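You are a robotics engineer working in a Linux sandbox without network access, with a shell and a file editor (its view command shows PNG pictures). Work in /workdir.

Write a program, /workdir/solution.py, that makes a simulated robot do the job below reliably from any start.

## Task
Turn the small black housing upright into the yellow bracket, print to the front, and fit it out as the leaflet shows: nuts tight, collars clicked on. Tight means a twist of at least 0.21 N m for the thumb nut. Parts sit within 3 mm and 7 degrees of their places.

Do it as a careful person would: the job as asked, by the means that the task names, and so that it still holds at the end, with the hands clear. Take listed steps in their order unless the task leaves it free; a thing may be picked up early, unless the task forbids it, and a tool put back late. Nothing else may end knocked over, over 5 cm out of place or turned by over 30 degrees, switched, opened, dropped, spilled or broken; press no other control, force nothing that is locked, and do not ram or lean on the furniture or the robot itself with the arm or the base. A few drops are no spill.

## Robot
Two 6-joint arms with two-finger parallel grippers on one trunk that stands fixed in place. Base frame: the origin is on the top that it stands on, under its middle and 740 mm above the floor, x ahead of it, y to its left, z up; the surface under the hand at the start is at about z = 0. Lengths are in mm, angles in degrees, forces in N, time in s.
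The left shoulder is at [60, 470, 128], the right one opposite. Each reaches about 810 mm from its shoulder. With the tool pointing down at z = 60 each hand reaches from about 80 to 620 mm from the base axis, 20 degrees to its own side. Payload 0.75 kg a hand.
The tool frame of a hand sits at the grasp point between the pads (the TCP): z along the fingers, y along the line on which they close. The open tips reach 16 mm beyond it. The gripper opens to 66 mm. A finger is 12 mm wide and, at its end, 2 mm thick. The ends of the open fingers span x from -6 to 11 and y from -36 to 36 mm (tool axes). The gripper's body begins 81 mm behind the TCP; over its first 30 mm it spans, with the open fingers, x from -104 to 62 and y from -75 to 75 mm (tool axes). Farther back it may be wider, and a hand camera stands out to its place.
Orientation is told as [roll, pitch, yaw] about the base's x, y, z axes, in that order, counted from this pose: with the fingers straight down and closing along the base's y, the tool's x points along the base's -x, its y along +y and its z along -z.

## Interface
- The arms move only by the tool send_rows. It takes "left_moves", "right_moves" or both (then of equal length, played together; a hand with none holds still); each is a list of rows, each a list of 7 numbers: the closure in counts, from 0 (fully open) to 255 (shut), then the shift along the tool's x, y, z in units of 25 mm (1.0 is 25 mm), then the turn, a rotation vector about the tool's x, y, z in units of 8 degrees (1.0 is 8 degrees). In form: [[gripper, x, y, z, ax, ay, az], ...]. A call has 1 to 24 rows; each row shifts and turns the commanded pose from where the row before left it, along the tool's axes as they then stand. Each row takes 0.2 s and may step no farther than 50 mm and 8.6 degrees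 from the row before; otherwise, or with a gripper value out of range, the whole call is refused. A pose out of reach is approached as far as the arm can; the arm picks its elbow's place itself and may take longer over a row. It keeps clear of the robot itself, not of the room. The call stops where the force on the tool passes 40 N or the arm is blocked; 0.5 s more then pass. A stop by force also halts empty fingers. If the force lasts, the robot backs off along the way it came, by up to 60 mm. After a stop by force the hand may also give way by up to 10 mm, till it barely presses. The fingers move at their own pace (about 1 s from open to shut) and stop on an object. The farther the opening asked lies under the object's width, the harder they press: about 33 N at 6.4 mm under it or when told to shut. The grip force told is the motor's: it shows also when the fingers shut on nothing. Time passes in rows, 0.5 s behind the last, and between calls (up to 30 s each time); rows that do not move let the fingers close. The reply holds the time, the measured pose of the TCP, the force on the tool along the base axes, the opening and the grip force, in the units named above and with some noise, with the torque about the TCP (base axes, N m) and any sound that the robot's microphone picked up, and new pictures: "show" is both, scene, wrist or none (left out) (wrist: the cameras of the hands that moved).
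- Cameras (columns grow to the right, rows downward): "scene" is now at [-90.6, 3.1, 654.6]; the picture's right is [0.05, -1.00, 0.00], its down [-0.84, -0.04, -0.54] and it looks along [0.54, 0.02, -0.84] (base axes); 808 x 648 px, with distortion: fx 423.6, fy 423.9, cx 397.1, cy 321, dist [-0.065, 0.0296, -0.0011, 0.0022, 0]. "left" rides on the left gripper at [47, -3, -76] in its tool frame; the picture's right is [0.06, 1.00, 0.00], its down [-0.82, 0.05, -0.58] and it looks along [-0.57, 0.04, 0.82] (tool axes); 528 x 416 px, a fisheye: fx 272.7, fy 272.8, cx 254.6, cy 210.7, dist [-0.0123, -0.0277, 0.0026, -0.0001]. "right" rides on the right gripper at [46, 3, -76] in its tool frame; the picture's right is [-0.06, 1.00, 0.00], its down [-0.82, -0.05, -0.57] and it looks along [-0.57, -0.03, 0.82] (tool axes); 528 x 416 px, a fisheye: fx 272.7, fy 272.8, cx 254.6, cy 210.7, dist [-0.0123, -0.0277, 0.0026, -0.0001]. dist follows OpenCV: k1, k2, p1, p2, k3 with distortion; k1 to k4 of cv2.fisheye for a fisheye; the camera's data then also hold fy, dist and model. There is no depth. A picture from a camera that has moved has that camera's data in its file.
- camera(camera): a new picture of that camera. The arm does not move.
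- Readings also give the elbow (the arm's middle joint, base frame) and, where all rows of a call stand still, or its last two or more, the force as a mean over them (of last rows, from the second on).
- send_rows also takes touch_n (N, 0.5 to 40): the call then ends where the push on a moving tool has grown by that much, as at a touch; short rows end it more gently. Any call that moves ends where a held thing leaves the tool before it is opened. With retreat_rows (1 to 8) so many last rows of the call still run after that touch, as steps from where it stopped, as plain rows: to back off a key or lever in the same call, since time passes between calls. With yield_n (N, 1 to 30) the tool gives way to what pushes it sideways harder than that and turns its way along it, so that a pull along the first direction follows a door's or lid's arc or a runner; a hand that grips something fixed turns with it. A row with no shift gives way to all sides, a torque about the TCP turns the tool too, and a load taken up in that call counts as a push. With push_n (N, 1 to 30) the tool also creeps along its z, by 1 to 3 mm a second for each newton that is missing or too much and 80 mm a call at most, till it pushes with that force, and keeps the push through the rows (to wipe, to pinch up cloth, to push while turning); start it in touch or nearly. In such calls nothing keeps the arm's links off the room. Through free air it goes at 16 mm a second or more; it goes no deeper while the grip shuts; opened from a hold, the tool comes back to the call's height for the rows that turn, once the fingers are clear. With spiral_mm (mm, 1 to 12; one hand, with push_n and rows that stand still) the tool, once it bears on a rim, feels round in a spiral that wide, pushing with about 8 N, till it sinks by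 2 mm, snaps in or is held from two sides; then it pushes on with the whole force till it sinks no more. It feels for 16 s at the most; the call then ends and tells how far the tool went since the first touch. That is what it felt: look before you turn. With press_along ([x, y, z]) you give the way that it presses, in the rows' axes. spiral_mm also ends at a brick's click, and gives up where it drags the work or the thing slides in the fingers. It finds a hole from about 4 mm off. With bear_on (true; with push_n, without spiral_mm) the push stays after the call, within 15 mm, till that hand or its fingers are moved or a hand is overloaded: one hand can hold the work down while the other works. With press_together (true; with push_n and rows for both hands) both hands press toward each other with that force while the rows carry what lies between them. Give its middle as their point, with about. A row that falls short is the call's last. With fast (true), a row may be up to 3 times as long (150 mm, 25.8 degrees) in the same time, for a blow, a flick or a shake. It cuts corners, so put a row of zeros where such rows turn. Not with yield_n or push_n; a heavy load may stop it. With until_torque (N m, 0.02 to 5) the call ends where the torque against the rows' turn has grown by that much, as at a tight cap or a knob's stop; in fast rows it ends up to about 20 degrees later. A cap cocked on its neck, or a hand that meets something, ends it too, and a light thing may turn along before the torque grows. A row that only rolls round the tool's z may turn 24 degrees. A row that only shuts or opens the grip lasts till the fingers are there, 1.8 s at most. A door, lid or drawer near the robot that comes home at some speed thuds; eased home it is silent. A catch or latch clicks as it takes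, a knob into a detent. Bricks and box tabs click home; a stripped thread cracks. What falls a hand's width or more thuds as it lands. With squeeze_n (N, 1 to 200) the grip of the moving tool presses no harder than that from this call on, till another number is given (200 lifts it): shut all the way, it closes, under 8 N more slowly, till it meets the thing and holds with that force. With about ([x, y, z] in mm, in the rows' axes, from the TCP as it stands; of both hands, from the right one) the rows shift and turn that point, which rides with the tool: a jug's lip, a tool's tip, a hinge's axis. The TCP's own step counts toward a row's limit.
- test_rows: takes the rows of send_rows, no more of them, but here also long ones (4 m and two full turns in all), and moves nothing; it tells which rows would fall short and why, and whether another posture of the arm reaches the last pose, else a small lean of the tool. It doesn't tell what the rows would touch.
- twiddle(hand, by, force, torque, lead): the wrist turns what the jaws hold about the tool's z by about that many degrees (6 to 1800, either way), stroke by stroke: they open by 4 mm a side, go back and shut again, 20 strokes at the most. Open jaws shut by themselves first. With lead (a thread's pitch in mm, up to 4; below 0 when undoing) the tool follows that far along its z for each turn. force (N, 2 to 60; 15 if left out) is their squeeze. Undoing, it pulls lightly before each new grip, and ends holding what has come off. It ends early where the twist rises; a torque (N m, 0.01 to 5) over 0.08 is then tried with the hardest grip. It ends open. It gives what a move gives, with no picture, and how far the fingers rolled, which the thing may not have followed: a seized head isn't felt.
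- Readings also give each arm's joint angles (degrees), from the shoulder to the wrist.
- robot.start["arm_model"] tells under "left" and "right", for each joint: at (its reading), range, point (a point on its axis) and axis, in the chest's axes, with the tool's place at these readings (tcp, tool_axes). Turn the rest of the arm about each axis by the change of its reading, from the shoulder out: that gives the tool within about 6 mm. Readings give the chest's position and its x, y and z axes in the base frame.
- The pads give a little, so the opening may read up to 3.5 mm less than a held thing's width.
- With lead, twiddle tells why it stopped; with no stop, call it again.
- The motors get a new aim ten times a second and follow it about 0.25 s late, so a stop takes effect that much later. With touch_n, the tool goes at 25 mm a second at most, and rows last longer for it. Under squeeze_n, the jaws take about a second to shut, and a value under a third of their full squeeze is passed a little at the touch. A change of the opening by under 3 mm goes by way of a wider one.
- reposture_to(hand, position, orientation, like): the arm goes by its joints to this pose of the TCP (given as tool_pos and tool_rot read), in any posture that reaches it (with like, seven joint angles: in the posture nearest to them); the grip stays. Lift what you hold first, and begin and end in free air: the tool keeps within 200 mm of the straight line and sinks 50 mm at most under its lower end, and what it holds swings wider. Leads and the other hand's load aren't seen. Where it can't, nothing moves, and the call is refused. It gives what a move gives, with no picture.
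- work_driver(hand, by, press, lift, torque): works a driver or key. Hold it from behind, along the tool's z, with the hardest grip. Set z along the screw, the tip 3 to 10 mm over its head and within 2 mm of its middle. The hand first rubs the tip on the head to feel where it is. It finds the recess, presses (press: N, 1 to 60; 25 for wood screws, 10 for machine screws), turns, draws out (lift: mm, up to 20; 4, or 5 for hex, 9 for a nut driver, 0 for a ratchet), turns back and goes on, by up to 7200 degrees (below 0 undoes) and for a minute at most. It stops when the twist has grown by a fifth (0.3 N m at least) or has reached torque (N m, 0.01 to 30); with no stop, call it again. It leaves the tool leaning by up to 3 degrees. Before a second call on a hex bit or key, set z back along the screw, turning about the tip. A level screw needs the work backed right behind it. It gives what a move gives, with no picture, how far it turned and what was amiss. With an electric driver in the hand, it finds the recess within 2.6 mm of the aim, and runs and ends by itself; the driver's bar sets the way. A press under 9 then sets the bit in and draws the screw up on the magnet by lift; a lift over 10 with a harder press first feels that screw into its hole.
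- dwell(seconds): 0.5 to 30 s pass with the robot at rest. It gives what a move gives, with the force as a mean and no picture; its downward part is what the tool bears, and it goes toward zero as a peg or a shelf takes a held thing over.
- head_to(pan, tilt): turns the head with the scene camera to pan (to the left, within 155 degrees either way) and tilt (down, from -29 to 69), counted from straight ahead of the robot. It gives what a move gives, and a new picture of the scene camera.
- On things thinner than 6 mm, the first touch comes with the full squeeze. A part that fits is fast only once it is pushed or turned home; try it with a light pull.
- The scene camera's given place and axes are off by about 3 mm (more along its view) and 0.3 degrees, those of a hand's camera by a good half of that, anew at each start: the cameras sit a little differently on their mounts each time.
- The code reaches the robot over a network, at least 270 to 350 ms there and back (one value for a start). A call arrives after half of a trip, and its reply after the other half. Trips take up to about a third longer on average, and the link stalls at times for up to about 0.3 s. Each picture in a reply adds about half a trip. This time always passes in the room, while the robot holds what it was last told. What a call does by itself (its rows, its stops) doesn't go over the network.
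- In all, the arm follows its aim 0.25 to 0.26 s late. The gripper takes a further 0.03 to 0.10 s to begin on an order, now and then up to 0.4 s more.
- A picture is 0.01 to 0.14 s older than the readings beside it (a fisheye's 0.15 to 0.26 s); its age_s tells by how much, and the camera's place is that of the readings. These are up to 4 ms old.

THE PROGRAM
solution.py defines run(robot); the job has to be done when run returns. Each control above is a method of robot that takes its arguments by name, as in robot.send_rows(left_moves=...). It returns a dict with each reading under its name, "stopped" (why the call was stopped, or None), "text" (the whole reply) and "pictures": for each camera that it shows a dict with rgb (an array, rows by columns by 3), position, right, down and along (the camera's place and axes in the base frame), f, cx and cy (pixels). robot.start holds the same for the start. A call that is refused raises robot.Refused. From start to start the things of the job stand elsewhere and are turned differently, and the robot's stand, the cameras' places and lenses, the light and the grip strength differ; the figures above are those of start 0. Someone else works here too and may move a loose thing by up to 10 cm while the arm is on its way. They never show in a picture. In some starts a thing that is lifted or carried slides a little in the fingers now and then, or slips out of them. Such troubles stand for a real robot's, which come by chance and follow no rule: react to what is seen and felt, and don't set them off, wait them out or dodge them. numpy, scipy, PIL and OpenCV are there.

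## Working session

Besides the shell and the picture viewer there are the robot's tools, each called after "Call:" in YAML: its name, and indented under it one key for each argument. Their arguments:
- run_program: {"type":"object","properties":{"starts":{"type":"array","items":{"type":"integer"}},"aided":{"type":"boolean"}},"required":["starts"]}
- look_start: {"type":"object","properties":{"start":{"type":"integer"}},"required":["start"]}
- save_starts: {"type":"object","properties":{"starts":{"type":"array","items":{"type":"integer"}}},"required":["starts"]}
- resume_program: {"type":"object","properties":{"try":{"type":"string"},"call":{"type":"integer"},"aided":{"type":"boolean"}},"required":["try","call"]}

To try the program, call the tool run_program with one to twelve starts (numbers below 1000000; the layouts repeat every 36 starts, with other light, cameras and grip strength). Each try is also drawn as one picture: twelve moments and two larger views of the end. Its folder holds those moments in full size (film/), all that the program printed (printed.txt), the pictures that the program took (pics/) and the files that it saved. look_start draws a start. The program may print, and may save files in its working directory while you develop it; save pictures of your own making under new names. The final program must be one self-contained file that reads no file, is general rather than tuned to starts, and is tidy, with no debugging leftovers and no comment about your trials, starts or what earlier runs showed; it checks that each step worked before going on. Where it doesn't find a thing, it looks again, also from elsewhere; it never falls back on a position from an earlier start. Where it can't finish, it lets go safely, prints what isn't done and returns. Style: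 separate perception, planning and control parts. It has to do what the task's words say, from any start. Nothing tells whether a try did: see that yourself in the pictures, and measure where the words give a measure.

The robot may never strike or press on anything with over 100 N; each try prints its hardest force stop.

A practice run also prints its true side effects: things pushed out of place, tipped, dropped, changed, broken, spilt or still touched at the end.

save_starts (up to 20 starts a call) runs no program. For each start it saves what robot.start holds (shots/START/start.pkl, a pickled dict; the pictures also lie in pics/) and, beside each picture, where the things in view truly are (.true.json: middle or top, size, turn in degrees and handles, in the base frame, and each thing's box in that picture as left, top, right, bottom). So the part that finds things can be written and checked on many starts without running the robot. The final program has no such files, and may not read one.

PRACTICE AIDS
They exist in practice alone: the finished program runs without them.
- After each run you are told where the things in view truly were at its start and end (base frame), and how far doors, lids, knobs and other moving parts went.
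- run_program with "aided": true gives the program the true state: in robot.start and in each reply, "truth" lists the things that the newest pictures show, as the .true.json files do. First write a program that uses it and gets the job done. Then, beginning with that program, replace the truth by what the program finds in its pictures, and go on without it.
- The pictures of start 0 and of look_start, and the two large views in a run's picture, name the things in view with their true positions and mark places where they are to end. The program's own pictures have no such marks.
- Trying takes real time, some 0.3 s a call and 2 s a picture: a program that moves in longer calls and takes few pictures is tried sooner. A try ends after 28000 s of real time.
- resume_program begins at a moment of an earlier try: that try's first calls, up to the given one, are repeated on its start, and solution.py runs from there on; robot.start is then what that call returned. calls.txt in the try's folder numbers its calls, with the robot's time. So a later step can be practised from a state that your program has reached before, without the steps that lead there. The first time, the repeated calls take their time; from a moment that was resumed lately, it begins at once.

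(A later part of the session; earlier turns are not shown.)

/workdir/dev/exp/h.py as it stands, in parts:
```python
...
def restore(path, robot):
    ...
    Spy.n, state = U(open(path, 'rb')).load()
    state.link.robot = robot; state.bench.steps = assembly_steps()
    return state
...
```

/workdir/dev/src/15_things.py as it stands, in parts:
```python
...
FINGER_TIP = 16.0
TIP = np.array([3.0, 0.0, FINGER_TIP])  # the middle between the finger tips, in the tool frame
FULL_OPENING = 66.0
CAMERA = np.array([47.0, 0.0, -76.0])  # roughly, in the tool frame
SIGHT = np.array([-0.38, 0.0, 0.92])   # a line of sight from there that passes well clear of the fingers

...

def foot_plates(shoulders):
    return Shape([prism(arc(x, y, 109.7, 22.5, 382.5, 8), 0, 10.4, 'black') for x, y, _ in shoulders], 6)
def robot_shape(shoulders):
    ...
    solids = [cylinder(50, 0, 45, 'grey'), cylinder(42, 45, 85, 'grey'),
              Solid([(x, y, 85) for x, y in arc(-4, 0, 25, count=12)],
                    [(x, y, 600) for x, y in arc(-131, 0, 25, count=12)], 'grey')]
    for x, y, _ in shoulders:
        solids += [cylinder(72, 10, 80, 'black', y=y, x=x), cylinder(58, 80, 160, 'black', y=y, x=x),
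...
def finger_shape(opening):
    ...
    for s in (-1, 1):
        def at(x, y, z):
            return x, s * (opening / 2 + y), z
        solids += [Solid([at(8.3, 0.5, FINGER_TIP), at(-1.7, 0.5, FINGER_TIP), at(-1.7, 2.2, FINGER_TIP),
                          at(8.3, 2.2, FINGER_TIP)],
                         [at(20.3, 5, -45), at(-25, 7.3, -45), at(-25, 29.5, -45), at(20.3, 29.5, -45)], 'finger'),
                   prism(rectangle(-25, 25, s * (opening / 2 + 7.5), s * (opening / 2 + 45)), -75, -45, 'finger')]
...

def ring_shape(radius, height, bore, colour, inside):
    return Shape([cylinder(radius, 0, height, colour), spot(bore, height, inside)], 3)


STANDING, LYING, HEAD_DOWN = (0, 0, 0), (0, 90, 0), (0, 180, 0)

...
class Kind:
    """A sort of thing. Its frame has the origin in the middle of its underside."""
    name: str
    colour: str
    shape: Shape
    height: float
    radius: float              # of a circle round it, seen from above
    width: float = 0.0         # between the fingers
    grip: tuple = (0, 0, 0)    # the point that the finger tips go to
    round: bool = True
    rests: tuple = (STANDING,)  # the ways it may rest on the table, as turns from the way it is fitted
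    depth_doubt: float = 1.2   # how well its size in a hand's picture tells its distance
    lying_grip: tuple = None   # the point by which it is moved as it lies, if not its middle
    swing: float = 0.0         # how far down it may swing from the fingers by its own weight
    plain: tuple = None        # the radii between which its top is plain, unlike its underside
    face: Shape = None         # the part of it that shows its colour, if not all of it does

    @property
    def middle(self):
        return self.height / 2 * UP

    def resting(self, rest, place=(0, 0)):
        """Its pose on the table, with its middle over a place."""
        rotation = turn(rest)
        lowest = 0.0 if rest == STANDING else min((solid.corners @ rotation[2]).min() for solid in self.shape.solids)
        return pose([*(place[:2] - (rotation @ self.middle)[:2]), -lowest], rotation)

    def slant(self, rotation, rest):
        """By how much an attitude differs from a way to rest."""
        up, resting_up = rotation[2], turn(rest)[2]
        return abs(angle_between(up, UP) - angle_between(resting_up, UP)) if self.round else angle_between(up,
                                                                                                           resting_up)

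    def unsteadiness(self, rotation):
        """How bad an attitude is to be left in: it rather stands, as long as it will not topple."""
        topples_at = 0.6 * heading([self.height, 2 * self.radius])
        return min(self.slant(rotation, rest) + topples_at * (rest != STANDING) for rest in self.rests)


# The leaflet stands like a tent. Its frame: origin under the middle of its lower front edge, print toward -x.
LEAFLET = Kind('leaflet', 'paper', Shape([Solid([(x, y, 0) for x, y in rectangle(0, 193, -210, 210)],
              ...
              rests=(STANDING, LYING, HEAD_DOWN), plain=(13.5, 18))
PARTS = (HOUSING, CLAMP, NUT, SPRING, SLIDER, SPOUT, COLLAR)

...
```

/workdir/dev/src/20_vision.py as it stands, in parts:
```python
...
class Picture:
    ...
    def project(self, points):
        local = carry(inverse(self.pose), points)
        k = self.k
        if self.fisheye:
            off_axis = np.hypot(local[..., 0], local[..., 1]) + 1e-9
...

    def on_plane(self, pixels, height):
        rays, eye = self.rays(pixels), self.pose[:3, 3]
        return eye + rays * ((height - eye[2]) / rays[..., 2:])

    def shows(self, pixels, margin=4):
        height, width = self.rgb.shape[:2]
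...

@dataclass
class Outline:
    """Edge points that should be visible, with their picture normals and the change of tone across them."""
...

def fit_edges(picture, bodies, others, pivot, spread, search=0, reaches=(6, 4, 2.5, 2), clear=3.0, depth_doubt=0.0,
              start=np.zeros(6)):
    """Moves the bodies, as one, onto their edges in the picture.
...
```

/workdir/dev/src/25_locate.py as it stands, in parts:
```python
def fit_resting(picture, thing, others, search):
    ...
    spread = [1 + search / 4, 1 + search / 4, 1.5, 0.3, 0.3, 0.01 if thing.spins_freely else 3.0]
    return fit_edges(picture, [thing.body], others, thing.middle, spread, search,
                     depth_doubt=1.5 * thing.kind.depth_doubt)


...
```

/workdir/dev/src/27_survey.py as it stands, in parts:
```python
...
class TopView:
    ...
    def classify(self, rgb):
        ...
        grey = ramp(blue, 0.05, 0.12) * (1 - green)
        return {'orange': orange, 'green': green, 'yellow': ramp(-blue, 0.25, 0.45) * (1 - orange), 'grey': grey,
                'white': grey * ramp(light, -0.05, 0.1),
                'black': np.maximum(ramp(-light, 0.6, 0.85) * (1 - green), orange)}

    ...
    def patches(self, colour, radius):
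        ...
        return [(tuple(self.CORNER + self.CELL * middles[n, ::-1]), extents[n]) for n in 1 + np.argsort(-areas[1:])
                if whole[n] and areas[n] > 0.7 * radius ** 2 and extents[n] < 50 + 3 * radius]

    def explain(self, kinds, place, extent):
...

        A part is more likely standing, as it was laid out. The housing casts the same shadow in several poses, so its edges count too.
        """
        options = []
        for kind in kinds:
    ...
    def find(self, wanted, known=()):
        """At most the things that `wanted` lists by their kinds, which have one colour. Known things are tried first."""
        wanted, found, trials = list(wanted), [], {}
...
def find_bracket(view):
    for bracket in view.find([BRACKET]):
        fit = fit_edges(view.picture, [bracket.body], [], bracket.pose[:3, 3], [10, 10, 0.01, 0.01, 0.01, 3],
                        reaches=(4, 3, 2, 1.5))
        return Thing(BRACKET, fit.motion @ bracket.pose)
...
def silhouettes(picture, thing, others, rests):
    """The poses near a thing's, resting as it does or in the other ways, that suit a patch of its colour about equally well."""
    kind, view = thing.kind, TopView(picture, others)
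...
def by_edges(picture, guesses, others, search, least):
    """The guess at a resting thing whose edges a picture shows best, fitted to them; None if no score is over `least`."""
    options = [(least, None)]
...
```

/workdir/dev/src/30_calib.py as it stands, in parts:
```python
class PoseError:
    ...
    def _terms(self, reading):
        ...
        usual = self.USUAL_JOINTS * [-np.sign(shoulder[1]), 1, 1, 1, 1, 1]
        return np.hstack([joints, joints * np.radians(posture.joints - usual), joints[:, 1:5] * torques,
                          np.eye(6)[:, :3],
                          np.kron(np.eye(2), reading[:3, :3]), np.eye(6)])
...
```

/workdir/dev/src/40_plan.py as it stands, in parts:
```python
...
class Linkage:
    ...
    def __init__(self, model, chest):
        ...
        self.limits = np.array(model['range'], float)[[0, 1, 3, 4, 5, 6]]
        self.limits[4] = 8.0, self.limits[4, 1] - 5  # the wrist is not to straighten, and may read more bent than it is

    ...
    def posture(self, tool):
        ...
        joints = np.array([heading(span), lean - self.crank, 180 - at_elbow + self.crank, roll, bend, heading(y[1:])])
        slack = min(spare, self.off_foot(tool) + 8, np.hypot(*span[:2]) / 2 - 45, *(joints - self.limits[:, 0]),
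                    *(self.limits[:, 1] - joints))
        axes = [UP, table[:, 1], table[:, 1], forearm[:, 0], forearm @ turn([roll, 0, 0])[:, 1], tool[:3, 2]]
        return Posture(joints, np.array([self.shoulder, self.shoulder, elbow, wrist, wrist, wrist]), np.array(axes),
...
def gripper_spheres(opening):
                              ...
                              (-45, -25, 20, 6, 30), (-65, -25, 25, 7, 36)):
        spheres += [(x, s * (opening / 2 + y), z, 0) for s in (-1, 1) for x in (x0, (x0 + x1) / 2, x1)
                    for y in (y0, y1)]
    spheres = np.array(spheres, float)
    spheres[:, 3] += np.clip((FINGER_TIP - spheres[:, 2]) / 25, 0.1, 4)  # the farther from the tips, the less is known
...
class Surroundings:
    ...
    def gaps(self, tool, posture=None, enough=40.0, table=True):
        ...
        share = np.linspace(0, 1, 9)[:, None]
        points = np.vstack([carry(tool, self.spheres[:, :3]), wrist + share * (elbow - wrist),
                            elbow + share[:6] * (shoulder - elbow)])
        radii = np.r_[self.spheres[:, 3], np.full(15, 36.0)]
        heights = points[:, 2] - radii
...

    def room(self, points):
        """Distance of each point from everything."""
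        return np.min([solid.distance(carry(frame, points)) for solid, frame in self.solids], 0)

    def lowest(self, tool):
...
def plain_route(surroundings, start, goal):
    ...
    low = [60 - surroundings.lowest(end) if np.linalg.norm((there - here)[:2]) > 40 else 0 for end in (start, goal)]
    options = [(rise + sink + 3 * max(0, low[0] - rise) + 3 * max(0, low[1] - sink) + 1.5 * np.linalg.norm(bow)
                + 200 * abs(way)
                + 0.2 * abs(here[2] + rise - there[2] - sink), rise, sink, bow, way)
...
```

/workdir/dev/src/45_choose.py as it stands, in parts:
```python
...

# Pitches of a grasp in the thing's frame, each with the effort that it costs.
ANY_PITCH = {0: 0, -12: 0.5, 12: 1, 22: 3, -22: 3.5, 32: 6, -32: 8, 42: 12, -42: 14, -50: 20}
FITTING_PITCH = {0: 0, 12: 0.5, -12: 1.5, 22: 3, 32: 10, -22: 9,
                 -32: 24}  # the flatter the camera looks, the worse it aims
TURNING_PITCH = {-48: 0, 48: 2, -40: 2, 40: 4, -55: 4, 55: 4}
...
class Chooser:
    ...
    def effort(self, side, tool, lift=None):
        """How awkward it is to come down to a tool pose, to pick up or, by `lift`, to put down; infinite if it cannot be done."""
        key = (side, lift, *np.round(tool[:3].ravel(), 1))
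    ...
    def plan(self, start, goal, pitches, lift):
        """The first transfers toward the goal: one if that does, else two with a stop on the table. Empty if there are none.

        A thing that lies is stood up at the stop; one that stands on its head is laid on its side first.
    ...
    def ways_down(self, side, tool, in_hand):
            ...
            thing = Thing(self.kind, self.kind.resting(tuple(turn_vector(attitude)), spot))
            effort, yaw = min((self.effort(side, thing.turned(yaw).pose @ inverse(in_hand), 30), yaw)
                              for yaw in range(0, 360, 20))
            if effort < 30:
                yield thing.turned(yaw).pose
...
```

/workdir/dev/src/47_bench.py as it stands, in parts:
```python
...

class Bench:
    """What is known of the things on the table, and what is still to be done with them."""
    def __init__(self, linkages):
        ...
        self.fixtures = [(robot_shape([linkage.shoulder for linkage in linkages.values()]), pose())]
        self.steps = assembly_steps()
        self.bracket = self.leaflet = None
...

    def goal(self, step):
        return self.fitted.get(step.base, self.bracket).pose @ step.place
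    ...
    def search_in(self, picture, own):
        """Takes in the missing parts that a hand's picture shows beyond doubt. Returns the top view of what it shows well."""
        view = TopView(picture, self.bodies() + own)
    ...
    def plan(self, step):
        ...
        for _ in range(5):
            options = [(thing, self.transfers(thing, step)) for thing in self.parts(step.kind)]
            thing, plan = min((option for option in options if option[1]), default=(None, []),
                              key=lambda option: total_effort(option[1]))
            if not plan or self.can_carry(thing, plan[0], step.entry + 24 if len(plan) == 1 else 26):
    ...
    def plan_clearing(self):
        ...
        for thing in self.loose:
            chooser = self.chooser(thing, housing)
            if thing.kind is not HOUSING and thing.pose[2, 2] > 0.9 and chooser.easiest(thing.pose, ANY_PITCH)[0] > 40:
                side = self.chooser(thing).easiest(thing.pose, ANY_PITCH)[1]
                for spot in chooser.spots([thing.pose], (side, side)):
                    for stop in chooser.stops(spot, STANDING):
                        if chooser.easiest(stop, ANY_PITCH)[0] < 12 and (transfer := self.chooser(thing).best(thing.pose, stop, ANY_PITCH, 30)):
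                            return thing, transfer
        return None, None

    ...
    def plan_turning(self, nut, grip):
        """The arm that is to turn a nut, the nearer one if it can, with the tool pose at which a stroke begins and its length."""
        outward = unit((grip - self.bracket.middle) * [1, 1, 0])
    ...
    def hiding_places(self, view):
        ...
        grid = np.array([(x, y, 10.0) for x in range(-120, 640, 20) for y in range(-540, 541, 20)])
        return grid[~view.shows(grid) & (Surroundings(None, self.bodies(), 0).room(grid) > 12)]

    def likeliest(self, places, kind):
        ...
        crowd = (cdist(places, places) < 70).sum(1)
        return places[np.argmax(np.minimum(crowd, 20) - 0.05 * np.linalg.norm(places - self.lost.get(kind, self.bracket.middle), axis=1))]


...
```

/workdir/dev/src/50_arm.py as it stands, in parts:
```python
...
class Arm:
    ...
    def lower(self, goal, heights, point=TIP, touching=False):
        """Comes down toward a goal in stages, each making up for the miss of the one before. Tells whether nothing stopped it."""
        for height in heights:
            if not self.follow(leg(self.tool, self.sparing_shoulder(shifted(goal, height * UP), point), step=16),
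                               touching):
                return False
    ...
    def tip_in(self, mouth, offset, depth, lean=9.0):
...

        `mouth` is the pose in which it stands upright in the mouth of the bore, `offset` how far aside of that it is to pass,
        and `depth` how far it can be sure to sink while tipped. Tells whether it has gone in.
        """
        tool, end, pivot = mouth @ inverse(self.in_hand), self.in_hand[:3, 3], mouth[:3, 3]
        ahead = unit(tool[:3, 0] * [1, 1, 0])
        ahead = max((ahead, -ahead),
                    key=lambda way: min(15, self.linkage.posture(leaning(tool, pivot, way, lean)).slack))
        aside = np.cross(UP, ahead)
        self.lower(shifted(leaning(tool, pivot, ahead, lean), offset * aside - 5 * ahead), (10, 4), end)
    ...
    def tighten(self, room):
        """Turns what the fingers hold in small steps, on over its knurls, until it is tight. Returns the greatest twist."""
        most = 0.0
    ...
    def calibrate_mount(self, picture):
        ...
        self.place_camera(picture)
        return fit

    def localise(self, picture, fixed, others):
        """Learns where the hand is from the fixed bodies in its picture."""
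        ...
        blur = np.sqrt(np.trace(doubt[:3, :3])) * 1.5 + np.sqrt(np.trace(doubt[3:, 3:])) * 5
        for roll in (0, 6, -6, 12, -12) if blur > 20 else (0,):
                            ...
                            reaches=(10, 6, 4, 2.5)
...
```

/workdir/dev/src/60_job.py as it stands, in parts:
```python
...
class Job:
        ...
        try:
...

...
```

```bash
cd /workdir/dev; rm -r src; cp -r src_prewrap src; cat > /tmp/e.py <<'EOF'
from ed import sub
sub('src/10_shapes.py',
'''        a, b, c = (across ** 2).sum(1) + 1e-12, (entry[:, :2] * across).sum(1), (entry[:, :2] ** 2).sum(1) - self.bore ** 2
''','''        a, b = (across ** 2).sum(1) + 1e-12, (entry[:, :2] * across).sum(1)
        c = (entry[:, :2] ** 2).sum(1) - self.bore ** 2
''')
s=open('src/15_things.py').read()
i=s.index('# The leaflet stands like a tent'); j=s.index('PARTS = (')
s=s[:i]+'''LEAFLET = Kind('leaflet', 'paper', leaflet_shape(), height=0, radius=230, round=False)
BRACKET = Kind('bracket', 'yellow', bracket_shape(), height=STUD_TOP, radius=144, round=False)
HOUSING = Kind('housing', 'black', housing_shape(), height=174, radius=64, width=41.5, grip=(0, 30, 128), round=False,
               rests=(STANDING, LYING, (0, -90, 0), (-96.9, 0, 0), (103.8, 0, 0)), lying_grip=(0, -31, 98), swing=130)
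CLAMP = Kind('toe clamp', 'grey', clamp_shape(), height=12, radius=36, width=22, grip=(16, 0, 4), round=False,
             face=Shape([prism(rectangle(-34, 34, -11, 11), 9, 12, 'steel')], 10))
NUT = Kind('thumb nut', 'yellow', nut_shape(), height=16, radius=15, width=30, grip=(0, 0, 4),
           rests=(STANDING, LYING, HEAD_DOWN), depth_doubt=3.0, plain=(6.5, 11))
SPRING = Kind('spring', 'green', ring_shape(10.2, 45, 6.5, 'green'), height=45, radius=11, width=21, grip=(0, 0, 32),
              rests=(STANDING, LYING))
SLIDER = Kind('slider', 'grey', ring_shape(11, 14, 6, 'white'), height=14, radius=11, width=22, grip=(0, 0, 7.5),
              rests=(STANDING, LYING))
SPOUT = Kind('hose spout', 'grey', spout_shape(), height=50, radius=16, width=20, grip=(0, 0, 30),
             rests=(STANDING, (0, 99.1, 0)))
COLLAR = Kind('collar', 'orange', collar_shape(), height=20.5, radius=20, width=40, grip=(0, 0, 8),
              rests=(STANDING, LYING, HEAD_DOWN), plain=(13.5, 18))
'''+s[j:]
open('src/15_things.py','w').write(s)
sub('src/15_things.py',
'''    belly = arc(wide - 5.5, 5.5, 5.5, 270, 360, 4) + rectangle(-wide, wide, 0, 84.3)[2:] + arc(35 - wide, 35, 35, 180, 270, 9)
''','''    belly = [*arc(wide - 5.5, 5.5, 5.5, 270, 360, 4), (wide, 84.3), (-wide, 84.3), *arc(35 - wide, 35, 35, 180, 270, 9)]
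''',
'''def foot_plates(shoulders):''',
'''def clamp_shape():
    return Shape([prism(rectangle(-34, 34, -11, 11), 0, 12, 'steel', 'shade'), spot(5.4, 12, 'hole', x=CLAMP_HOLE)], 2)


def nut_shape():
    return Shape([cylinder(8, 0, 6, 'brass'), cylinder(14.6, 6, 16, 'brass'), cylinder(4.6, -0.01, 16.01, 'thread')],
                 3, rough=0.4)


def ring_shape(radius, height, bore, colour):
    return Shape([cylinder(radius, 0, height, colour), spot(bore, height, f'{colour} side')], 3)


def spout_shape():
    return Shape([cylinder(11, 0, 14, 'grey'), cylinder(15.5, 14, 17, 'grey'), cylinder(10.2, 17, 50, 'grey'),
                  spot(7, 50, 'hole')], 3, rough=0.2)


def collar_shape():
    return Shape([Tube(20, 16, 0, 17, 'orange'), Tube(20, 11.55, 17, 20.5, 'orange')], 3)


def leaflet_shape():
    """It stands like a tent. Its frame: origin under the middle of its lower front edge, print toward -x."""
    return Shape([Solid([(x, y, 0) for x, y in rectangle(0, 193, -210, 210)],
                        [(x, y, 265) for x, y in rectangle(132, 138, -210, 210)], 'white')], 10)


def foot_plates(shoulders):''',
'''def ring_shape(radius, height, bore, colour, inside):
    return Shape([cylinder(radius, 0, height, colour), spot(bore, height, inside)], 3)


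''','',
'''              Solid([(x, y, 85) for x, y in arc(-4, 0, 25, count=12)], [(x, y, 600) for x, y in arc(-131, 0, 25, count=12)], 'grey')]
''','''              Solid([(x, y, 85) for x, y in arc(-4, 0, 25, count=12)],
                    [(x, y, 600) for x, y in arc(-131, 0, 25, count=12)], 'grey')]
''',
'''        def at(x, y, z):
            return x, s * (opening / 2 + y), z
        solids += [Solid([at(8.3, 0.5, FINGER_TIP), at(-1.7, 0.5, FINGER_TIP), at(-1.7, 2.2, FINGER_TIP), at(8.3, 2.2, FINGER_TIP)],
                         [at(20.3, 5, -45), at(-25, 7.3, -45), at(-25, 29.5, -45), at(20.3, 29.5, -45)], 'finger'),
''','''        tip = [(x, s * (opening / 2 + y), FINGER_TIP) for x, y in rectangle(8.3, -1.7, 0.5, 2.2)]
        root = [(x, s * (opening / 2 + y), -45) for x, y in ((20.3, 5), (-25, 7.3), (-25, 29.5), (20.3, 29.5))]
        solids += [Solid(tip, root, 'finger'),
''',
'''        return abs(angle_between(up, UP) - angle_between(resting_up, UP)) if self.round else angle_between(up, resting_up)
''','''        if self.round:
            return abs(angle_between(up, UP) - angle_between(resting_up, UP))
        return angle_between(up, resting_up)
''',
'''    radius: float              # of a circle round it, seen from above
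    width: float = 0.0         # between the fingers
    grip: tuple = (0, 0, 0)    # the point that the finger tips go to
''','''    radius: float               # of a circle round it, seen from above
    width: float = 0.0          # between the fingers
    grip: tuple = (0, 0, 0)     # the point that the finger tips go to
''',
'''    depth_doubt: float = 1.2   # how''','''    depth_doubt: float = 1.2    # how''',
'''    lying_grip: tuple = None   #''','''    lying_grip: tuple = None    #''',
'''    swing: float = 0.0         #''','''    swing: float = 0.0          #''',
'''    plain: tuple = None        #''','''    plain: tuple = None         #''',
'''    face: Shape = None         #''','''    face: Shape = None          #''',
'''CAMERA = np.array([47.0, 0.0, -76.0])  # roughly, in the tool frame
SIGHT = np.array([-0.38, 0.0, 0.92])   # a line''','''CAMERA = np.array([47.0, 0.0, -76.0])   # roughly, in the tool frame
SIGHT = np.array([-0.38, 0.0, 0.92])    # a line''',
'''TIP = np.array([3.0, 0.0, FINGER_TIP])  # the middle between the finger tips, in the tool frame
FULL_OPENING = 66.0
''','''FULL_OPENING = 66.0
TIP = np.array([3.0, 0.0, FINGER_TIP])  # the middle between the finger tips, in the tool frame
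''')
sub('src/20_vision.py',
'''        k = self.k
        if self.fisheye:''','''        if self.fisheye:''',
'''    def on_plane(self, pixels, height):
        rays, eye = self.rays(pixels), self.pose[:3, 3]
        return eye + rays * ((height - eye[2]) / rays[..., 2:])

''','',
'''reaches=(6, 4, 2.5, 2), clear=3.0, depth_doubt=0.0, start=np.zeros(6)):''','''reaches=(6, 4, 2.5, 2), clear=3.0, depth_doubt=0.0,
              start=np.zeros(6)):''')
sub('src/25_locate.py',
'''    return fit_edges(picture, [thing.body], others, thing.middle, spread, search, depth_doubt=1.5 * thing.kind.depth_doubt)
''','''    return fit_edges(picture, [thing.body], others, thing.middle, spread, search,
                     depth_doubt=1.5 * thing.kind.depth_doubt)
''',
'''        best = max(best, (fit.score - oddness - 0.04 * max(0, strain - 1), inverse(picture.tool) @ fit.motion @ start, fit.score),
                   key=lambda trial: trial[0])
''','''        if (merit := fit.score - oddness - 0.04 * max(0, strain - 1)) > best[0]:
            best = merit, inverse(picture.tool) @ fit.motion @ start, fit.score
''',
'''    fit = fit_edges(picture, [(foot_plates(shoulders), pose())], [(robot_shape(shoulders), pose([0, 0, -0.1]))], picture.pose[:3, 3],
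                    [3, 3, 5, 0.3, 0.3, 0.3], search=8)
''','''    plates, rest = (foot_plates(shoulders), pose()), (robot_shape(shoulders), pose([0, 0, -0.1]))
    fit = fit_edges(picture, [plates], [rest], picture.pose[:3, 3], [3, 3, 5, 0.3, 0.3, 0.3], search=8)
''')
sub('src/27_survey.py',
'''        self.free = np.float32(picture.shows(pixels) & (np.linalg.norm(places - self.eye[:2], axis=-1) < 3 * self.eye[2]))
''','''        steep = np.linalg.norm(places - self.eye[:2], axis=-1) < 3 * self.eye[2]
        self.free = np.float32(picture.shows(pixels) & steep)
''',
'''        return {'orange': orange, 'green': green, 'yellow': ramp(-blue, 0.25, 0.45) * (1 - orange), 'grey': grey,
                'white': grey * ramp(light, -0.05, 0.1), 'black': np.maximum(ramp(-light, 0.6, 0.85) * (1 - green), orange)}
''','''        return {'orange': orange, 'green': green, 'grey': grey,
                'yellow': ramp(-blue, 0.25, 0.45) * (1 - orange),
                'white': grey * ramp(light, -0.05, 0.1),
                'black': np.maximum(ramp(-light, 0.6, 0.85) * (1 - green), orange)}
''',
'''                yield ((self.eye[:2] - corners[:, :2] * self.eye[2] / corners[:, 2:] - self.CORNER) / self.CELL)[:, ::-1]
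''','''                on_table = self.eye[:2] - corners[:, :2] * self.eye[2] / corners[:, 2:]
                yield ((on_table - self.CORNER) / self.CELL)[:, ::-1]
''',
'''        return cv2.warpAffine(image, np.float32([[1, 0, -corner[0]], [0, 1, -corner[1]]]), tuple(size), flags=cv2.INTER_NEAREST)
''','''        shift = np.float32([[1, 0, -corner[0]], [0, 1, -corner[1]]])
        return cv2.warpAffine(image, shift, tuple(size), flags=cv2.INTER_NEAREST)
''',
'''        union = cv2.matchTemplate(0.25 + 0.75 * free, inside, cv2.TM_CCORR) + cv2.matchTemplate(colour + 0.12 * (1 - free), around, cv2.TM_CCORR)
''','''        union = (cv2.matchTemplate(0.25 + 0.75 * free, inside, cv2.TM_CCORR)
                 + cv2.matchTemplate(colour + 0.12 * (1 - free), around, cv2.TM_CCORR))
''',
'''            score, thing = max((self.match(thing.turned(angle), reach) for angle in ((0,) if thing.spins_freely else angles)),
                               key=lambda trial: trial[0])
''','''            trials = [self.match(thing.turned(angle), reach) for angle in ((0,) if thing.spins_freely else angles)]
            score, thing = max(trials, key=lambda trial: trial[0])
''',
'''        whole = (stats[:, :2] > 0).all(1) & (stats[:, :2] + stats[:, 2:4] < self.SIZE[::-1]).all(1) | (colour == 'paper')
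''','''        whole = (stats[:, :2] > 0).all(1) & (stats[:, :2] + stats[:, 2:4] < self.SIZE[::-1]).all(1)
''',
'''                if whole[n] and areas[n]''','''                if (whole[n] or colour == 'paper') and areas[n]''',
'''        A part is more likely standing, as it was laid out. The housing casts the same shadow in several poses, so its edges count too.
''','''        A part is more likely standing, as it was laid out. The housing casts the same shadow in several poses,
        so its edges count too.
''',
'''        """At most the things that `wanted` lists by their kinds, which have one colour. Known things are tried first."""''',
'''        """At most the things that `wanted` lists by their kinds, all of one colour. Known things are tried first."""''',
'''        while wanted and (fresh := [patch for patch in self.patches(wanted[0].colour, min(kind.radius for kind in wanted))
                                    if patch[0] not in trials]):
            score, thing = trials[fresh[0][0]] = self.explain(set(wanted), *fresh[0])
            log('   patch', np.array(fresh[0][0]), thing.kind.name, round(score, 2))
''','''        while wanted:
            patches = self.patches(wanted[0].colour, min(kind.radius for kind in wanted))
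            place, extent = next((patch for patch in patches if patch[0] not in trials), (None, 0))
            if place is None:
                break
            score, thing = trials[place] = self.explain(set(wanted), place, extent)
            log('   patch', np.array(place), thing.kind.name, round(score, 2))
''',
'''[10, 10, 0.01, 0.01, 0.01, 3], reaches=(4, 3, 2, 1.5))''','''[10, 10, 0.01, 0.01, 0.01, 3],
                        reaches=(4, 3, 2, 1.5))''',
'''    """The poses near a thing's, resting as it does or in the other ways, that suit a patch of its colour about equally well."""''',
'''    """The poses near a thing's, resting as it does or in the other ways, that suit a patch of its colour best."""''',
'''    trials += [view.settle(Thing(kind, kind.resting(rest, trials[0][1].middle)), 20, range(0, 360, 15)) for rest in rests]
''','''    middle = trials[0][1].middle
    trials += [view.settle(Thing(kind, kind.resting(rest, middle)), 20, range(0, 360, 15)) for rest in rests]
''',
'''    """The guess at a resting thing whose edges a picture shows best, fitted to them; None if no score is over `least`."""''',
'''    """The guess at a resting thing whose edges show best, fitted to them; None if no score is over `least`."""''',
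'''    fit = fit_edges(picture, [thing.body], others, thing.middle, [1.5, 1.5, 1, 0.7, 0.7, 0.01 if thing.spins_freely else 1.5],
                    search=5, depth_doubt=thing.kind.depth_doubt)
''','''    spread = [1.5, 1.5, 1, 0.7, 0.7, 0.01 if thing.spins_freely else 1.5]
    fit = fit_edges(picture, [thing.body], others, thing.middle, spread, search=5, depth_doubt=thing.kind.depth_doubt)
''')
sub('src/30_calib.py',
'''    SPREAD = np.r_[0.8, 0.8, 1.0, 2.0, 2.0, 2.0,  [0.5] * 6,  0.2, 0.4, 0.3, 0.6,  3.0, 3.0, 2.0,  1.0, 1.0, 1.0, 0.5, 0.5, 0.5,
                   0.7, 0.7, 0.7, 0.15, 0.15, 0.15]
''','''    SPREAD = np.array([0.8, 0.8, 1.0, 2.0, 2.0, 2.0,     # offsets of the joints
                       0.5, 0.5, 0.5, 0.5, 0.5, 0.5,     # their scale errors
                       0.2, 0.4, 0.3, 0.6,               # their sag
                       3.0, 3.0, 2.0,                    # offset of the arm
                       1.0, 1.0, 1.0, 0.5, 0.5, 0.5,     # offset of the tool
                       0.7, 0.7, 0.7, 0.15, 0.15, 0.15])  # local term
''',
'''        return np.hstack([joints, joints * np.radians(posture.joints - usual), joints[:, 1:5] * torques, np.eye(6)[:, :3],
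                          np.kron(''','''        return np.hstack([joints, joints * np.radians(posture.joints - usual), joints[:, 1:5] * torques,
                          np.eye(6)[:, :3], np.kron(''')
sub('src/40_plan.py',
'''        at_shoulder = np.degrees(np.arccos((self.upper ** 2 + length ** 2 - self.fore ** 2) / (2 * self.upper * length)))
        at_elbow = np.degrees(np.arccos((self.upper ** 2 + self.fore ** 2 - length ** 2) / (2 * self.upper * self.fore)))
''','''        at_shoulder, at_elbow = corner_angle(self.upper, length, self.fore), corner_angle(self.upper, self.fore, length)
''',
'''@dataclass
class Posture:''','''def corner_angle(a, b, opposite):
    """The angle between two sides of a triangle."""
    return np.degrees(np.arccos((a ** 2 + b ** 2 - opposite ** 2) / (2 * a * b)))


@dataclass
class Posture:''',
'''        slack = min(spare, self.off_foot(tool) + 8, np.hypot(*span[:2]) / 2 - 45, *(joints - self.limits[:, 0]), *(self.limits[:, 1] - joints))
''','''        slack = min(spare, self.off_foot(tool) + 8, np.hypot(*span[:2]) / 2 - 45,
                    *(joints - self.limits[:, 0]), *(self.limits[:, 1] - joints))
''',
'''        return Posture(joints, np.array([self.shoulder, self.shoulder, elbow, wrist, wrist, wrist]), np.array(axes), slack, tool)
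''','''        points = [self.shoulder, self.shoulder, elbow, wrist, wrist, wrist]
        return Posture(joints, np.array(points), np.array(axes), slack, tool)
''',
'''        spheres += [(x, s * (opening / 2 + y), z, 0) for s in (-1, 1) for x in (x0, (x0 + x1) / 2, x1) for y in (y0, y1)]
''','''        spheres += [(x, s * (opening / 2 + y), z, 0)
                    for s in (-1, 1) for x in (x0, (x0 + x1) / 2, x1) for y in (y0, y1)]
''',
'''        placed = [(solid, frame) for shape, frame in bodies for solid in shape.solids if np.ptp(solid.corners, axis=0).min() > 1]
''','''        placed = [(solid, frame) for shape, frame in bodies for solid in shape.solids
                  if np.ptp(solid.corners, axis=0).min() > 1]
''',
'''        points = np.vstack([carry(tool, self.spheres[:, :3]), wrist + share * (elbow - wrist), elbow + share[:6] * (shoulder - elbow)])
''','''        points = np.vstack([carry(tool, self.spheres[:, :3]), wrist + share * (elbow - wrist),
                            elbow + share[:6] * (shoulder - elbow)])
''',
'''    options = [(rise + sink + 3 * max(0, low[0] - rise) + 3 * max(0, low[1] - sink) + 1.5 * np.linalg.norm(bow) + 200 * abs(way)
                + 0.2 * abs''','''    options = [(rise + sink + 3 * max(0, low[0] - rise) + 3 * max(0, low[1] - sink) + 1.5 * np.linalg.norm(bow)
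                + 200 * abs(way) + 0.2 * abs''',
'''        ups = {rise: up for rise, up in ups.items() if surroundings.passable(start, up, [min(margin, *ends[0])] * len(up))}
''','''        ups = {rise: up for rise, up in ups.items()
               if surroundings.passable(start, up, [min(margin, *ends[0])] * len(up))}
''',
'''  # the wrist is not to straighten, and may read more bent than it is''','''  # the wrist must not straighten, and its reading may be off''')
sub('src/45_choose.py',
'''# Pitches of a grasp in the thing's frame, each with the effort that it costs.
''','''# Pitches of a grasp in the thing's frame, each with the effort that it costs. For fitting, the flatter the
# camera looks, the worse it aims.
''','''  # the flatter the camera looks, the worse it aims''','',
'''    for (pitch, effort), (shift, more), yaw in itertools.product(pitches.items(), along.items(), level_yaws(kind, frame)):
        yield effort + more, yaw, pointing(np.add(point, [shift, 0, 0]), yaw, pitch, TIP - beyond * UP)
''','''    for pitch, shift, yaw in itertools.product(pitches, along, level_yaws(kind, frame)):
        yield pitches[pitch] + along[shift], yaw, pointing(np.add(point, [shift, 0, 0]), yaw, pitch, TIP - beyond * UP)
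''',
'''        """How awkward it is to come down to a tool pose, to pick up or, by `lift`, to put down; infinite if it cannot be done."""''',
'''        """How awkward it is to come down to a tool pose, to pick up or, by `lift`, to put down; may be infinite."""''',
'''        """The first transfers toward the goal: one if that does, else two with a stop on the table. Empty if there are none.
''','''        """The first transfers toward the goal: one if that does, else two with a stop on the table, or none.
''',
'''                second = self.best(stop, pose(spot * [1, 1, 0]), TURNING_PITCH, 30) if head_down else self.best(stop, goal, pitches, lift)
''','''                onward = (pose(spot * [1, 1, 0]), TURNING_PITCH, 30) if head_down else (goal, pitches, lift)
                second = self.best(stop, *onward)
''',
'''                    if (first := self.best(start, stop, LYING_PITCH, 30)) and (rest := self.plan(stop, goal, pitches, lift)):
''','''                    first = self.best(start, stop, LYING_PITCH, 30)
                    if rest := first and self.plan(stop, goal, pitches, lift):
''',
'''        attitudes = sorted((tool_rotation(0, pitch) @ in_hand[:3, :3] for pitch in range(-54, 55, 2)), key=self.kind.unsteadiness)
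''','''        attitudes = [tool_rotation(0, pitch) @ in_hand[:3, :3] for pitch in range(-54, 55, 2)]
        attitudes.sort(key=self.kind.unsteadiness)
''',
'''            effort, yaw = min((self.effort(side, thing.turned(yaw).pose @ inverse(in_hand), 30), yaw) for yaw in range(0, 360, 20))
''','''            effort, yaw = min((self.effort(side, thing.turned(yaw).pose @ inverse(in_hand), 30), yaw)
                              for yaw in range(0, 360, 20))
''',
'''        free = [posture.slack > 3 and surroundings.clearance(tool, posture, 5) > 2 for tool, posture in zip(tools, postures)]
''','''        free = [posture.slack > 3 and surroundings.clearance(posture.tool, posture, 5) > 2 for posture in postures]
''')
s=open('src/47_bench.py').read()
i=s.index('    name: str'); j=s.index('class Bench:')
s=s[:i]+'''    name: str
    kind: Kind
    place: np.ndarray         # the pose in which the hand leaves it, in the frame of its base
    entry: float              # how far above that it first meets what it goes into or onto
    within: float             # how near it has to get before the hand may let go
    base: str = ''            # the step whose part it goes into or onto, if not the bracket
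    snug: bool = False        # whether it has so little play that it has to be tipped in
    point: tuple = (0, 0, 0)  # the point of the part that has to be lined up best
    aside: tuple = (0, 0, 0)  # how far the part keeps to the side, in its own frame, until it is nearly down
    sinks: float = 0.0        # how far it goes on down after the hand has left it
    pitches: dict = field(default_factory=lambda: FITTING_PITCH)


def assembly_steps():
    """The leaflet's steps in their order."""
    sides = (('right', -1), ('left', 1))
    towers = (('short', SHORT_MOUTH), ('tall', TALL_MOUTH))
    yield Step('housing', HOUSING, pose(POCKET_FLOOR * UP), entry=WALL_TOP - POCKET_FLOOR, within=4,
               pitches={-10: 0, 0: 1, -20: 2, 10: 3, -30: 5})
    for name, s in sides:
        place = pose([0, s * (STUD_Y - CLAMP_HOLE + 0.5), PEDESTAL_TOP], turn(90 * s * UP))
        yield Step(f'{name} toe clamp', CLAMP, place, entry=STUD_TOP - PEDESTAL_TOP, within=2,
                   point=(CLAMP_HOLE, 0, 0), aside=(6, 0, 0))
    for name, s in sides:
        yield Step(f'{name} thumb nut', NUT, pose([0, s * STUD_Y, STUD_TOP - 9.5]), entry=9.5, within=3)
    in_tower = partial(Step, base='housing', snug=True)
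    yield in_tower('spring', SPRING, pose(TALL_MOUTH - 32 * UP), entry=32, within=12, sinks=41.5)
    yield in_tower('slider', SLIDER, pose(TALL_MOUTH - 7.5 * UP), entry=7.5, within=3.5, sinks=21.5)
    for name, mouth in towers:
        yield in_tower(f'{name} spout', SPOUT, pose(mouth - 14 * UP), entry=14, within=4)
    for name, _ in towers:
        yield Step(f'{name} collar', COLLAR, pose(2 * UP), entry=48, within=8, base=f'{name} spout', point=(0, 0, 17))


'''+s[j:]
open('src/47_bench.py','w').write(s)
sub('src/47_bench.py',
'self.steps = assembly_steps()','self.steps = list(assembly_steps())',
'''            found = view.find([step.kind for step in self.to_do if step.kind.colour == colour], [thing for thing in known if thing not in hidden])
            self.loose = [thing for thing in self.loose if thing not in known]
            self.loose += [thing for thing in found if Surroundings(None, self.bodies(), 0).room([thing.middle])[0] > 2]
''','''            wanted = [step.kind for step in self.to_do if step.kind.colour == colour]
            found = view.find(wanted, [thing for thing in known if thing not in hidden])
            self.loose = [thing for thing in self.loose if thing not in known]
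            self.loose += [thing for thing in found if self.room([thing.middle])[0] > 2]
''',
'''    def goal(self, step):''','''    def room(self, points):
        return Surroundings(None, self.bodies(), 0).room(points)

    def goal(self, step):''',
'''(Surroundings(None, self.bodies(), 0).room(grid) > 12)''','''(self.room(grid) > 12)''',
'''        """Takes in the missing parts that a hand's picture shows beyond doubt. Returns the top view of what it shows well."""''',
'''        """Takes in the missing parts that a hand's picture shows beyond doubt. Returns a view of what it shows well."""''',
'''                seen = by_edges(picture, silhouettes(picture, thing, others, kind.rests * (kind in self.fallen)), others, 5, 0.35)
''','''                guesses = silhouettes(picture, thing, others, kind.rests * (kind in self.fallen))
                seen = by_edges(picture, guesses, others, 5, 0.35)
''',
'''            options = [(thing, self.transfers(thing, step)) for thing in self.parts(step.kind)]
            thing, plan = min((option for option in options if option[1]), default=(None, []), key=lambda option: total_effort(option[1]))
''','''            options = [(thing, plan) for thing in self.parts(step.kind) if (plan := self.transfers(thing, step))]
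            thing, plan = min(options, default=(None, []), key=lambda option: total_effort(option[1]))
''',
'''        around = Surroundings(self.linkages[transfer.side], self.bodies(thing), thing.kind.width, (thing.kind.shape, inverse(transfer.grasp)))
''','''        load = thing.kind.shape, inverse(transfer.grasp)
        around = Surroundings(self.linkages[transfer.side], self.bodies(thing), thing.kind.width, load)
''',
'''            chooser = self.chooser(thing, housing)
            if thing.kind is not HOUSING and thing.pose[2, 2] > 0.9 and chooser.easiest(thing.pose, ANY_PITCH)[0] > 40:
                side = self.chooser(thing).easiest(thing.pose, ANY_PITCH)[1]
                for spot in chooser.spots([thing.pose], (side, side)):
                    for stop in chooser.stops(spot, STANDING):
                        if chooser.easiest(stop, ANY_PITCH)[0] < 12 and (transfer := self.chooser(thing).best(thing.pose, stop, ANY_PITCH, 30)):
                            return thing, transfer
''','''            now, later = self.chooser(thing), self.chooser(thing, housing)
            if thing.kind is HOUSING or thing.pose[2, 2] <= 0.9 or later.easiest(thing.pose, ANY_PITCH)[0] <= 40:
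                continue
            side = now.easiest(thing.pose, ANY_PITCH)[1]
            for spot in later.spots([thing.pose], (side, side)):
                for stop in later.stops(spot, STANDING):
                    handy = later.easiest(stop, ANY_PITCH)[0] < 12
                    if transfer := handy and now.best(thing.pose, stop, ANY_PITCH, 30):
                        return thing, transfer
''',
'''        """The arm that is to turn a nut, the nearer one if it can, with the tool pose at which a stroke begins and its length."""''',
'''        """The arm that is to turn a nut, the nearer one if it can, with the first pose and the angle of a stroke."""''',
'''            start, stroke = plan_strokes(Surroundings(self.linkages[side], self.bodies(nut), NUT.width + 10), grip, outward)
''','''            around = Surroundings(self.linkages[side], self.bodies(nut), NUT.width + 10)
            start, stroke = plan_strokes(around, grip, outward)
''',
'''        return places[np.argmax(np.minimum(crowd, 20) - 0.05 * np.linalg.norm(places - self.lost.get(kind, self.bracket.middle), axis=1))]
''','''        distance = np.linalg.norm(places - self.lost.get(kind, self.bracket.middle), axis=1)
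        return places[np.argmax(np.minimum(crowd, 20) - 0.05 * distance)]
''')
sub('src/50_arm.py',
'''    return np.array([0.13, 0.3 + 0.0017 * np.hypot(*(posture.points[3] - posture.points[0])[:2]), 0.38, 0.18, 0.2, 0.18])
''','''    reach = np.hypot(*(posture.points[3] - posture.points[0])[:2])
    return np.array([0.13, 0.3 + 0.0017 * reach, 0.38, 0.18, 0.2, 0.18])
''',
'''        """Comes down toward a goal in stages, each making up for the miss of the one before. Tells whether nothing stopped it."""
        for height in heights:
            if not self.follow(leg(self.tool, self.sparing_shoulder(shifted(goal, height * UP), point), step=16), touching):
''','''        """Comes down toward a goal in stages, each making up for the last one's miss. Tells whether they all ran."""
        for height in heights:
            stage = self.sparing_shoulder(shifted(goal, height * UP), point)
            if not self.follow(leg(self.tool, stage, step=16), touching):
''',
'''            self.aim[2, 3] = after.bent(np.where(np.abs(turned) > 0.3, np.sign(turned) * joint_play(after), self.lead(after)))[2, 3]
''','''            lead = np.where(np.abs(turned) > 0.3, np.sign(turned) * joint_play(after), self.lead(after))
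            self.aim[2, 3] = after.bent(lead)[2, 3]
''',
'''        `mouth` is the pose in which it stands upright in the mouth of the bore, `offset` how far aside of that it is to pass,
        and `depth` how far it can be sure to sink while tipped. Tells whether it has gone in.
''','''        `mouth` is the pose in which it stands upright in the mouth of the bore, `offset` how far aside of that it
        is to pass, and `depth` how far it can be sure to sink while tipped. Tells whether it has gone in.
''',
'''        ahead = max((ahead, -ahead), key=lambda way: min(15, self.linkage.posture(leaning(tool, pivot, way, lean)).slack))
''','''        ahead = max((ahead, -ahead),
                    key=lambda way: min(15, self.linkage.posture(leaning(tool, pivot, way, lean)).slack))
''',
'''            self.bear([leaning(self.aim, carry(self.aim, end), ahead, -lean * share) for share in np.linspace(0.2, 1, 5)])
''','''            self.bear([leaning(self.aim, carry(self.aim, end), ahead, -lean * k / 5) for k in range(1, 6)])
''',
'''        """Turns what the fingers hold in small steps, on over its knurls, until it is tight. Returns the greatest twist."""''',
'''        """Turns the nut in small steps, on over its knurls, until it is tight. Returns the greatest twist."""''',
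'''        for roll in (0, 6, -6, 12, -12) if blur > 20 else (0,):
            fit = fit_edges(picture, fixed, others + self.own_bodies(picture), picture.tool[:3, 3],
                            4 * doubt + np.diag([1, 1, 1, 0.1, 0.1, 0.1]), search=int(np.clip(2 * blur, 8, 64)),
                            reaches=(10, 6, 4, 2.5) if blur > 8 else (5, 3, 2), start=np.r_[0, 0, 0, roll * picture.pose[:3, 2]])
''','''        search, reaches = int(np.clip(2 * blur, 8, 64)), (10, 6, 4, 2.5) if blur > 8 else (5, 3, 2)
        for roll in (0, 6, -6, 12, -12) if blur > 20 else (0,):
            fit = fit_edges(picture, fixed, others + self.own_bodies(picture), picture.tool[:3, 3],
                            4 * doubt + np.diag([1, 1, 1, 0.1, 0.1, 0.1]), search, reaches,
                            start=np.r_[0, 0, 0, roll * picture.pose[:3, 2]])
''')
sub('src/60_job.py',
'''        fit = arm.localise(picture, [self.bench.bracket.body], self.bench.clutter())
        log('localise', round(fit.score, 2), fit.count, fit.step)
''','''        arm.localise(picture, [self.bench.bracket.body], self.bench.clutter())
''',
'''        """Looks with the hands where a part was lost and where the scene camera cannot, until none of a kind is missing."""''',
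'''        """Looks with the hands for the missing parts of a kind: where one was lost, and where the head cannot see."""''',
'''        """Looks for the parts that are hidden from the outset. What is not found is looked for again when it is needed."""''',
'''        """Looks for the parts that are hidden from the outset. What is not found is sought again when needed."""''',
'''        """Brings the held thing to a pose, also if it has slid in the fingers on the way. Returns a picture from there."""''',
'''        """Brings the held thing to a pose, also if it slides in the fingers. Returns a picture from there."""''',
'''        fit = fit_seat(picture, base, step.place[:3, 3] + step.entry * UP, arm.own_bodies(picture) + self.bench.bodies(base))
''','''        others = arm.own_bodies(picture) + self.bench.bodies(base)
        fit = fit_seat(picture, base, step.place[:3, 3] + step.entry * UP, others)
''',
'''        if Surroundings(arm.linkage, self.bench.bodies(), arm.opening).clearance(shifted(goal, step.within * UP) @ inverse(arm.in_hand)) < -2:
''','''        around = Surroundings(arm.linkage, self.bench.bodies(), arm.opening)
        if around.clearance(shifted(goal, step.within * UP) @ inverse(arm.in_hand)) < -2:
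''',
'''                           hops=range(4) if step.snug else range(4 * attempt, 4 * attempt + 6), twist=1.2 * (not step.kind.round))
''','''                           hops=range(4) if step.snug else range(4 * attempt, 4 * attempt + 6),
                           twist=1.2 * (not step.kind.round))
''')
sub('src/50_arm.py','''                break
        return fit
''','''                break
        log('localise', round(fit.score, 2), fit.count, fit.step)
        return fit
''')
sub('exp/h.py','state.bench.steps = assembly_steps()','state.bench.steps = list(assembly_steps())')
EOF
PYTHONPATH=. python3 /tmp/e.py; ./final.sh /tmp/f1.py; python3 unused.py /tmp/f1.py; awk 'length($0)>120{print FILENAME":"NR": "$0}' /tmp/f1.py; wc -l /tmp/f1.py
cat > /tmp/cmp.py <<'EOF'
import numpy as np,runpy
a=runpy.run_path('/tmp/f0.py'); b=runpy.run_path('/tmp/f1.py')
for k in 'LEAFLET BRACKET HOUSING CLAMP NUT SPRING SLIDER SPOUT COLLAR'.split():
    A,B=a[k],b[k]
    ok=np.allclose(A.shape.points,B.shape.points) and all((x.surfaces==y.surfaces).all() for x,y in zip(A.shape.solids,B.shape.solids)) and A.shape.rough==B.shape.rough
    print(k,ok,[f for f in A.__dataclass_fields__ if f not in('shape','face') and getattr(A,f)!=getattr(B,f)])
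print(np.allclose(a['finger_shape'](30).points,b['finger_shape'](30).points), np.allclose(a['PoseError'].SPREAD,b['PoseError'].SPREAD))
for s,t in zip(a['assembly_steps'](),b['assembly_steps']()):
    print(s.name,np.allclose(s.place,t.place),[f for f in s.__dataclass_fields__ if f not in('place','kind') and getattr(s,f)!=getattr(t,f)],end='; ')
EOF
python3 /tmp/cmp.py
```

```text
2363 /tmp/f1.py
LEAFLET True []
BRACKET True []
HOUSING True []
CLAMP True []
NUT True []
SPRING True []
SLIDER True []
SPOUT True []
COLLAR True []
True True
housing True []; right toe clamp True []; left toe clamp True []; right thumb nut True []; left thumb nut True []; spring True []; slider True []; short spout True []; tall spout True []; short collar True []; tall collar True []; 
```

```bash
cd /workdir/dev; grep -A12 Traceback ../runs/026_start74/log.txt | tail -5; grep -h -E "^[A-Za-z.]*Error|cv2.error" ../runs/0*/log.txt | sort | uniq -c; cat > /tmp/e.py <<'EOF'
from ed import sub
sub('src/60_job.py',
'''        """Ends a block at a trouble, which is told and noted."""
        try:
            yield
        except Trouble as trouble:
''','''        """Ends a block at a trouble, or at a picture too poor to reckon with, and tells of it."""
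        try:
            yield
        except (Trouble, ValueError, IndexError, cv2.error) as trouble:
''',
'''            log('TROUBLE', name, trouble)
''','''            log('TROUBLE', name, trouble, '' if isinstance(trouble, Trouble) else traceback.format_exc())
''')
EOF
PYTHONPATH=. python3 /tmp/e.py; ./b.sh /dev/null; (timeout 560 python3 off.py 0 3 6 9 12 15 18 > /tmp/a.txt 2>&1 &  timeout 560 python3 off.py 1 4 7 10 13 16 19 > /tmp/b.txt 2>&1; wait); cut -c1-220 /tmp/a.txt /tmp/b.txt | tail -40
```

```text
  File "solution.py", line 1818, in go
    raise Trouble('the arm was stopped on its way' if path else 'there is no clear route')
<run_path>.Trouble: the arm was stopped on its way

[490] END cpu 5
      1 AttributeError: 'NoneType' object has no attribute 'side'
0 OK 0 rows 1386 cpu 80 relays [' clamp', 'mb nut'] hard [] clear [] strokes [('r', 168.0), ('l', 84.0)]
3 OK 0 rows 1472 cpu 81 relays [' clamp', 'mb nut'] hard [] clear [] strokes [('r', 168.0), ('l', 72.0)]
6 OK 0 rows 1410 cpu 77 relays [' clamp', 'mb nut'] hard [] clear [] strokes [('r', 168.0), ('l', 60.0)]
/workdir/solution.py:2333: UserWarning: Gimbal lock detected. Setting third angle to zero since it is not possible to uniquely determine all angles.
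  arm, goal = self.bring(step)
9 OK 0 rows 1490 cpu 78 relays ['ousing', ' clamp', 'mb nut'] hard [] clear [] strokes [('r', 168.0), ('l', 72.0)]
12 OK 0 rows 1427 cpu 100 relays [' clamp', 'mb nut'] hard [] clear [] strokes [('r', 168.0), ('l', 60.0)]
15 OK 0 rows 1429 cpu 74 relays [' clamp', 'mb nut'] hard [] clear [] strokes [('r', 168.0), ('l', 78.0)]
18 OK 0 rows 1317 cpu 68 relays ['mb nut'] hard [] clear [] strokes [('r', 168.0), ('l', 78.0)]
1 OK 0 rows 1387 cpu 76 relays [' clamp', 'mb nut'] hard [] clear [] strokes [('r', 168.0), ('l', 66.0)]
4 OK 0 rows 1480 cpu 90 relays [' clamp', 'mb nut'] hard [] clear ['toe clamp'] strokes [('r', 168.0), ('l', 60.0)]
7 OK 0 rows 1434 cpu 79 relays [' clamp', 'mb nut'] hard [] clear [] strokes [('r', 168.0), ('l', 72.0)]
10 OK 0 rows 1406 cpu 82 relays [' clamp'] hard [] clear [] strokes [('r', 168.0), ('l', 84.0)]
13 OK 0 rows 1354 cpu 73 relays ['mb nut'] hard [] clear [] strokes [('r', 168.0), ('l', 84.0)]
16 OK 0 rows 1452 cpu 72 relays [' clamp', 'mb nut'] hard [] clear [] strokes [('r', 168.0), ('l', 72.0)]
19 OK 0 rows 1369 cpu 74 relays [' clamp', 'mb nut'] hard [] clear [] strokes [('r', 168.0), ('l', 60.0)]
```

```bash
cd /workdir/dev; nohup nice python3 off.py 2 5 8 11 14 17 20 21 22 23 24 25 26 27 28 29 30 31 32 33 34 35 > /tmp/c.txt 2>&1 &
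sleep 5
```

```text
(no output)
```

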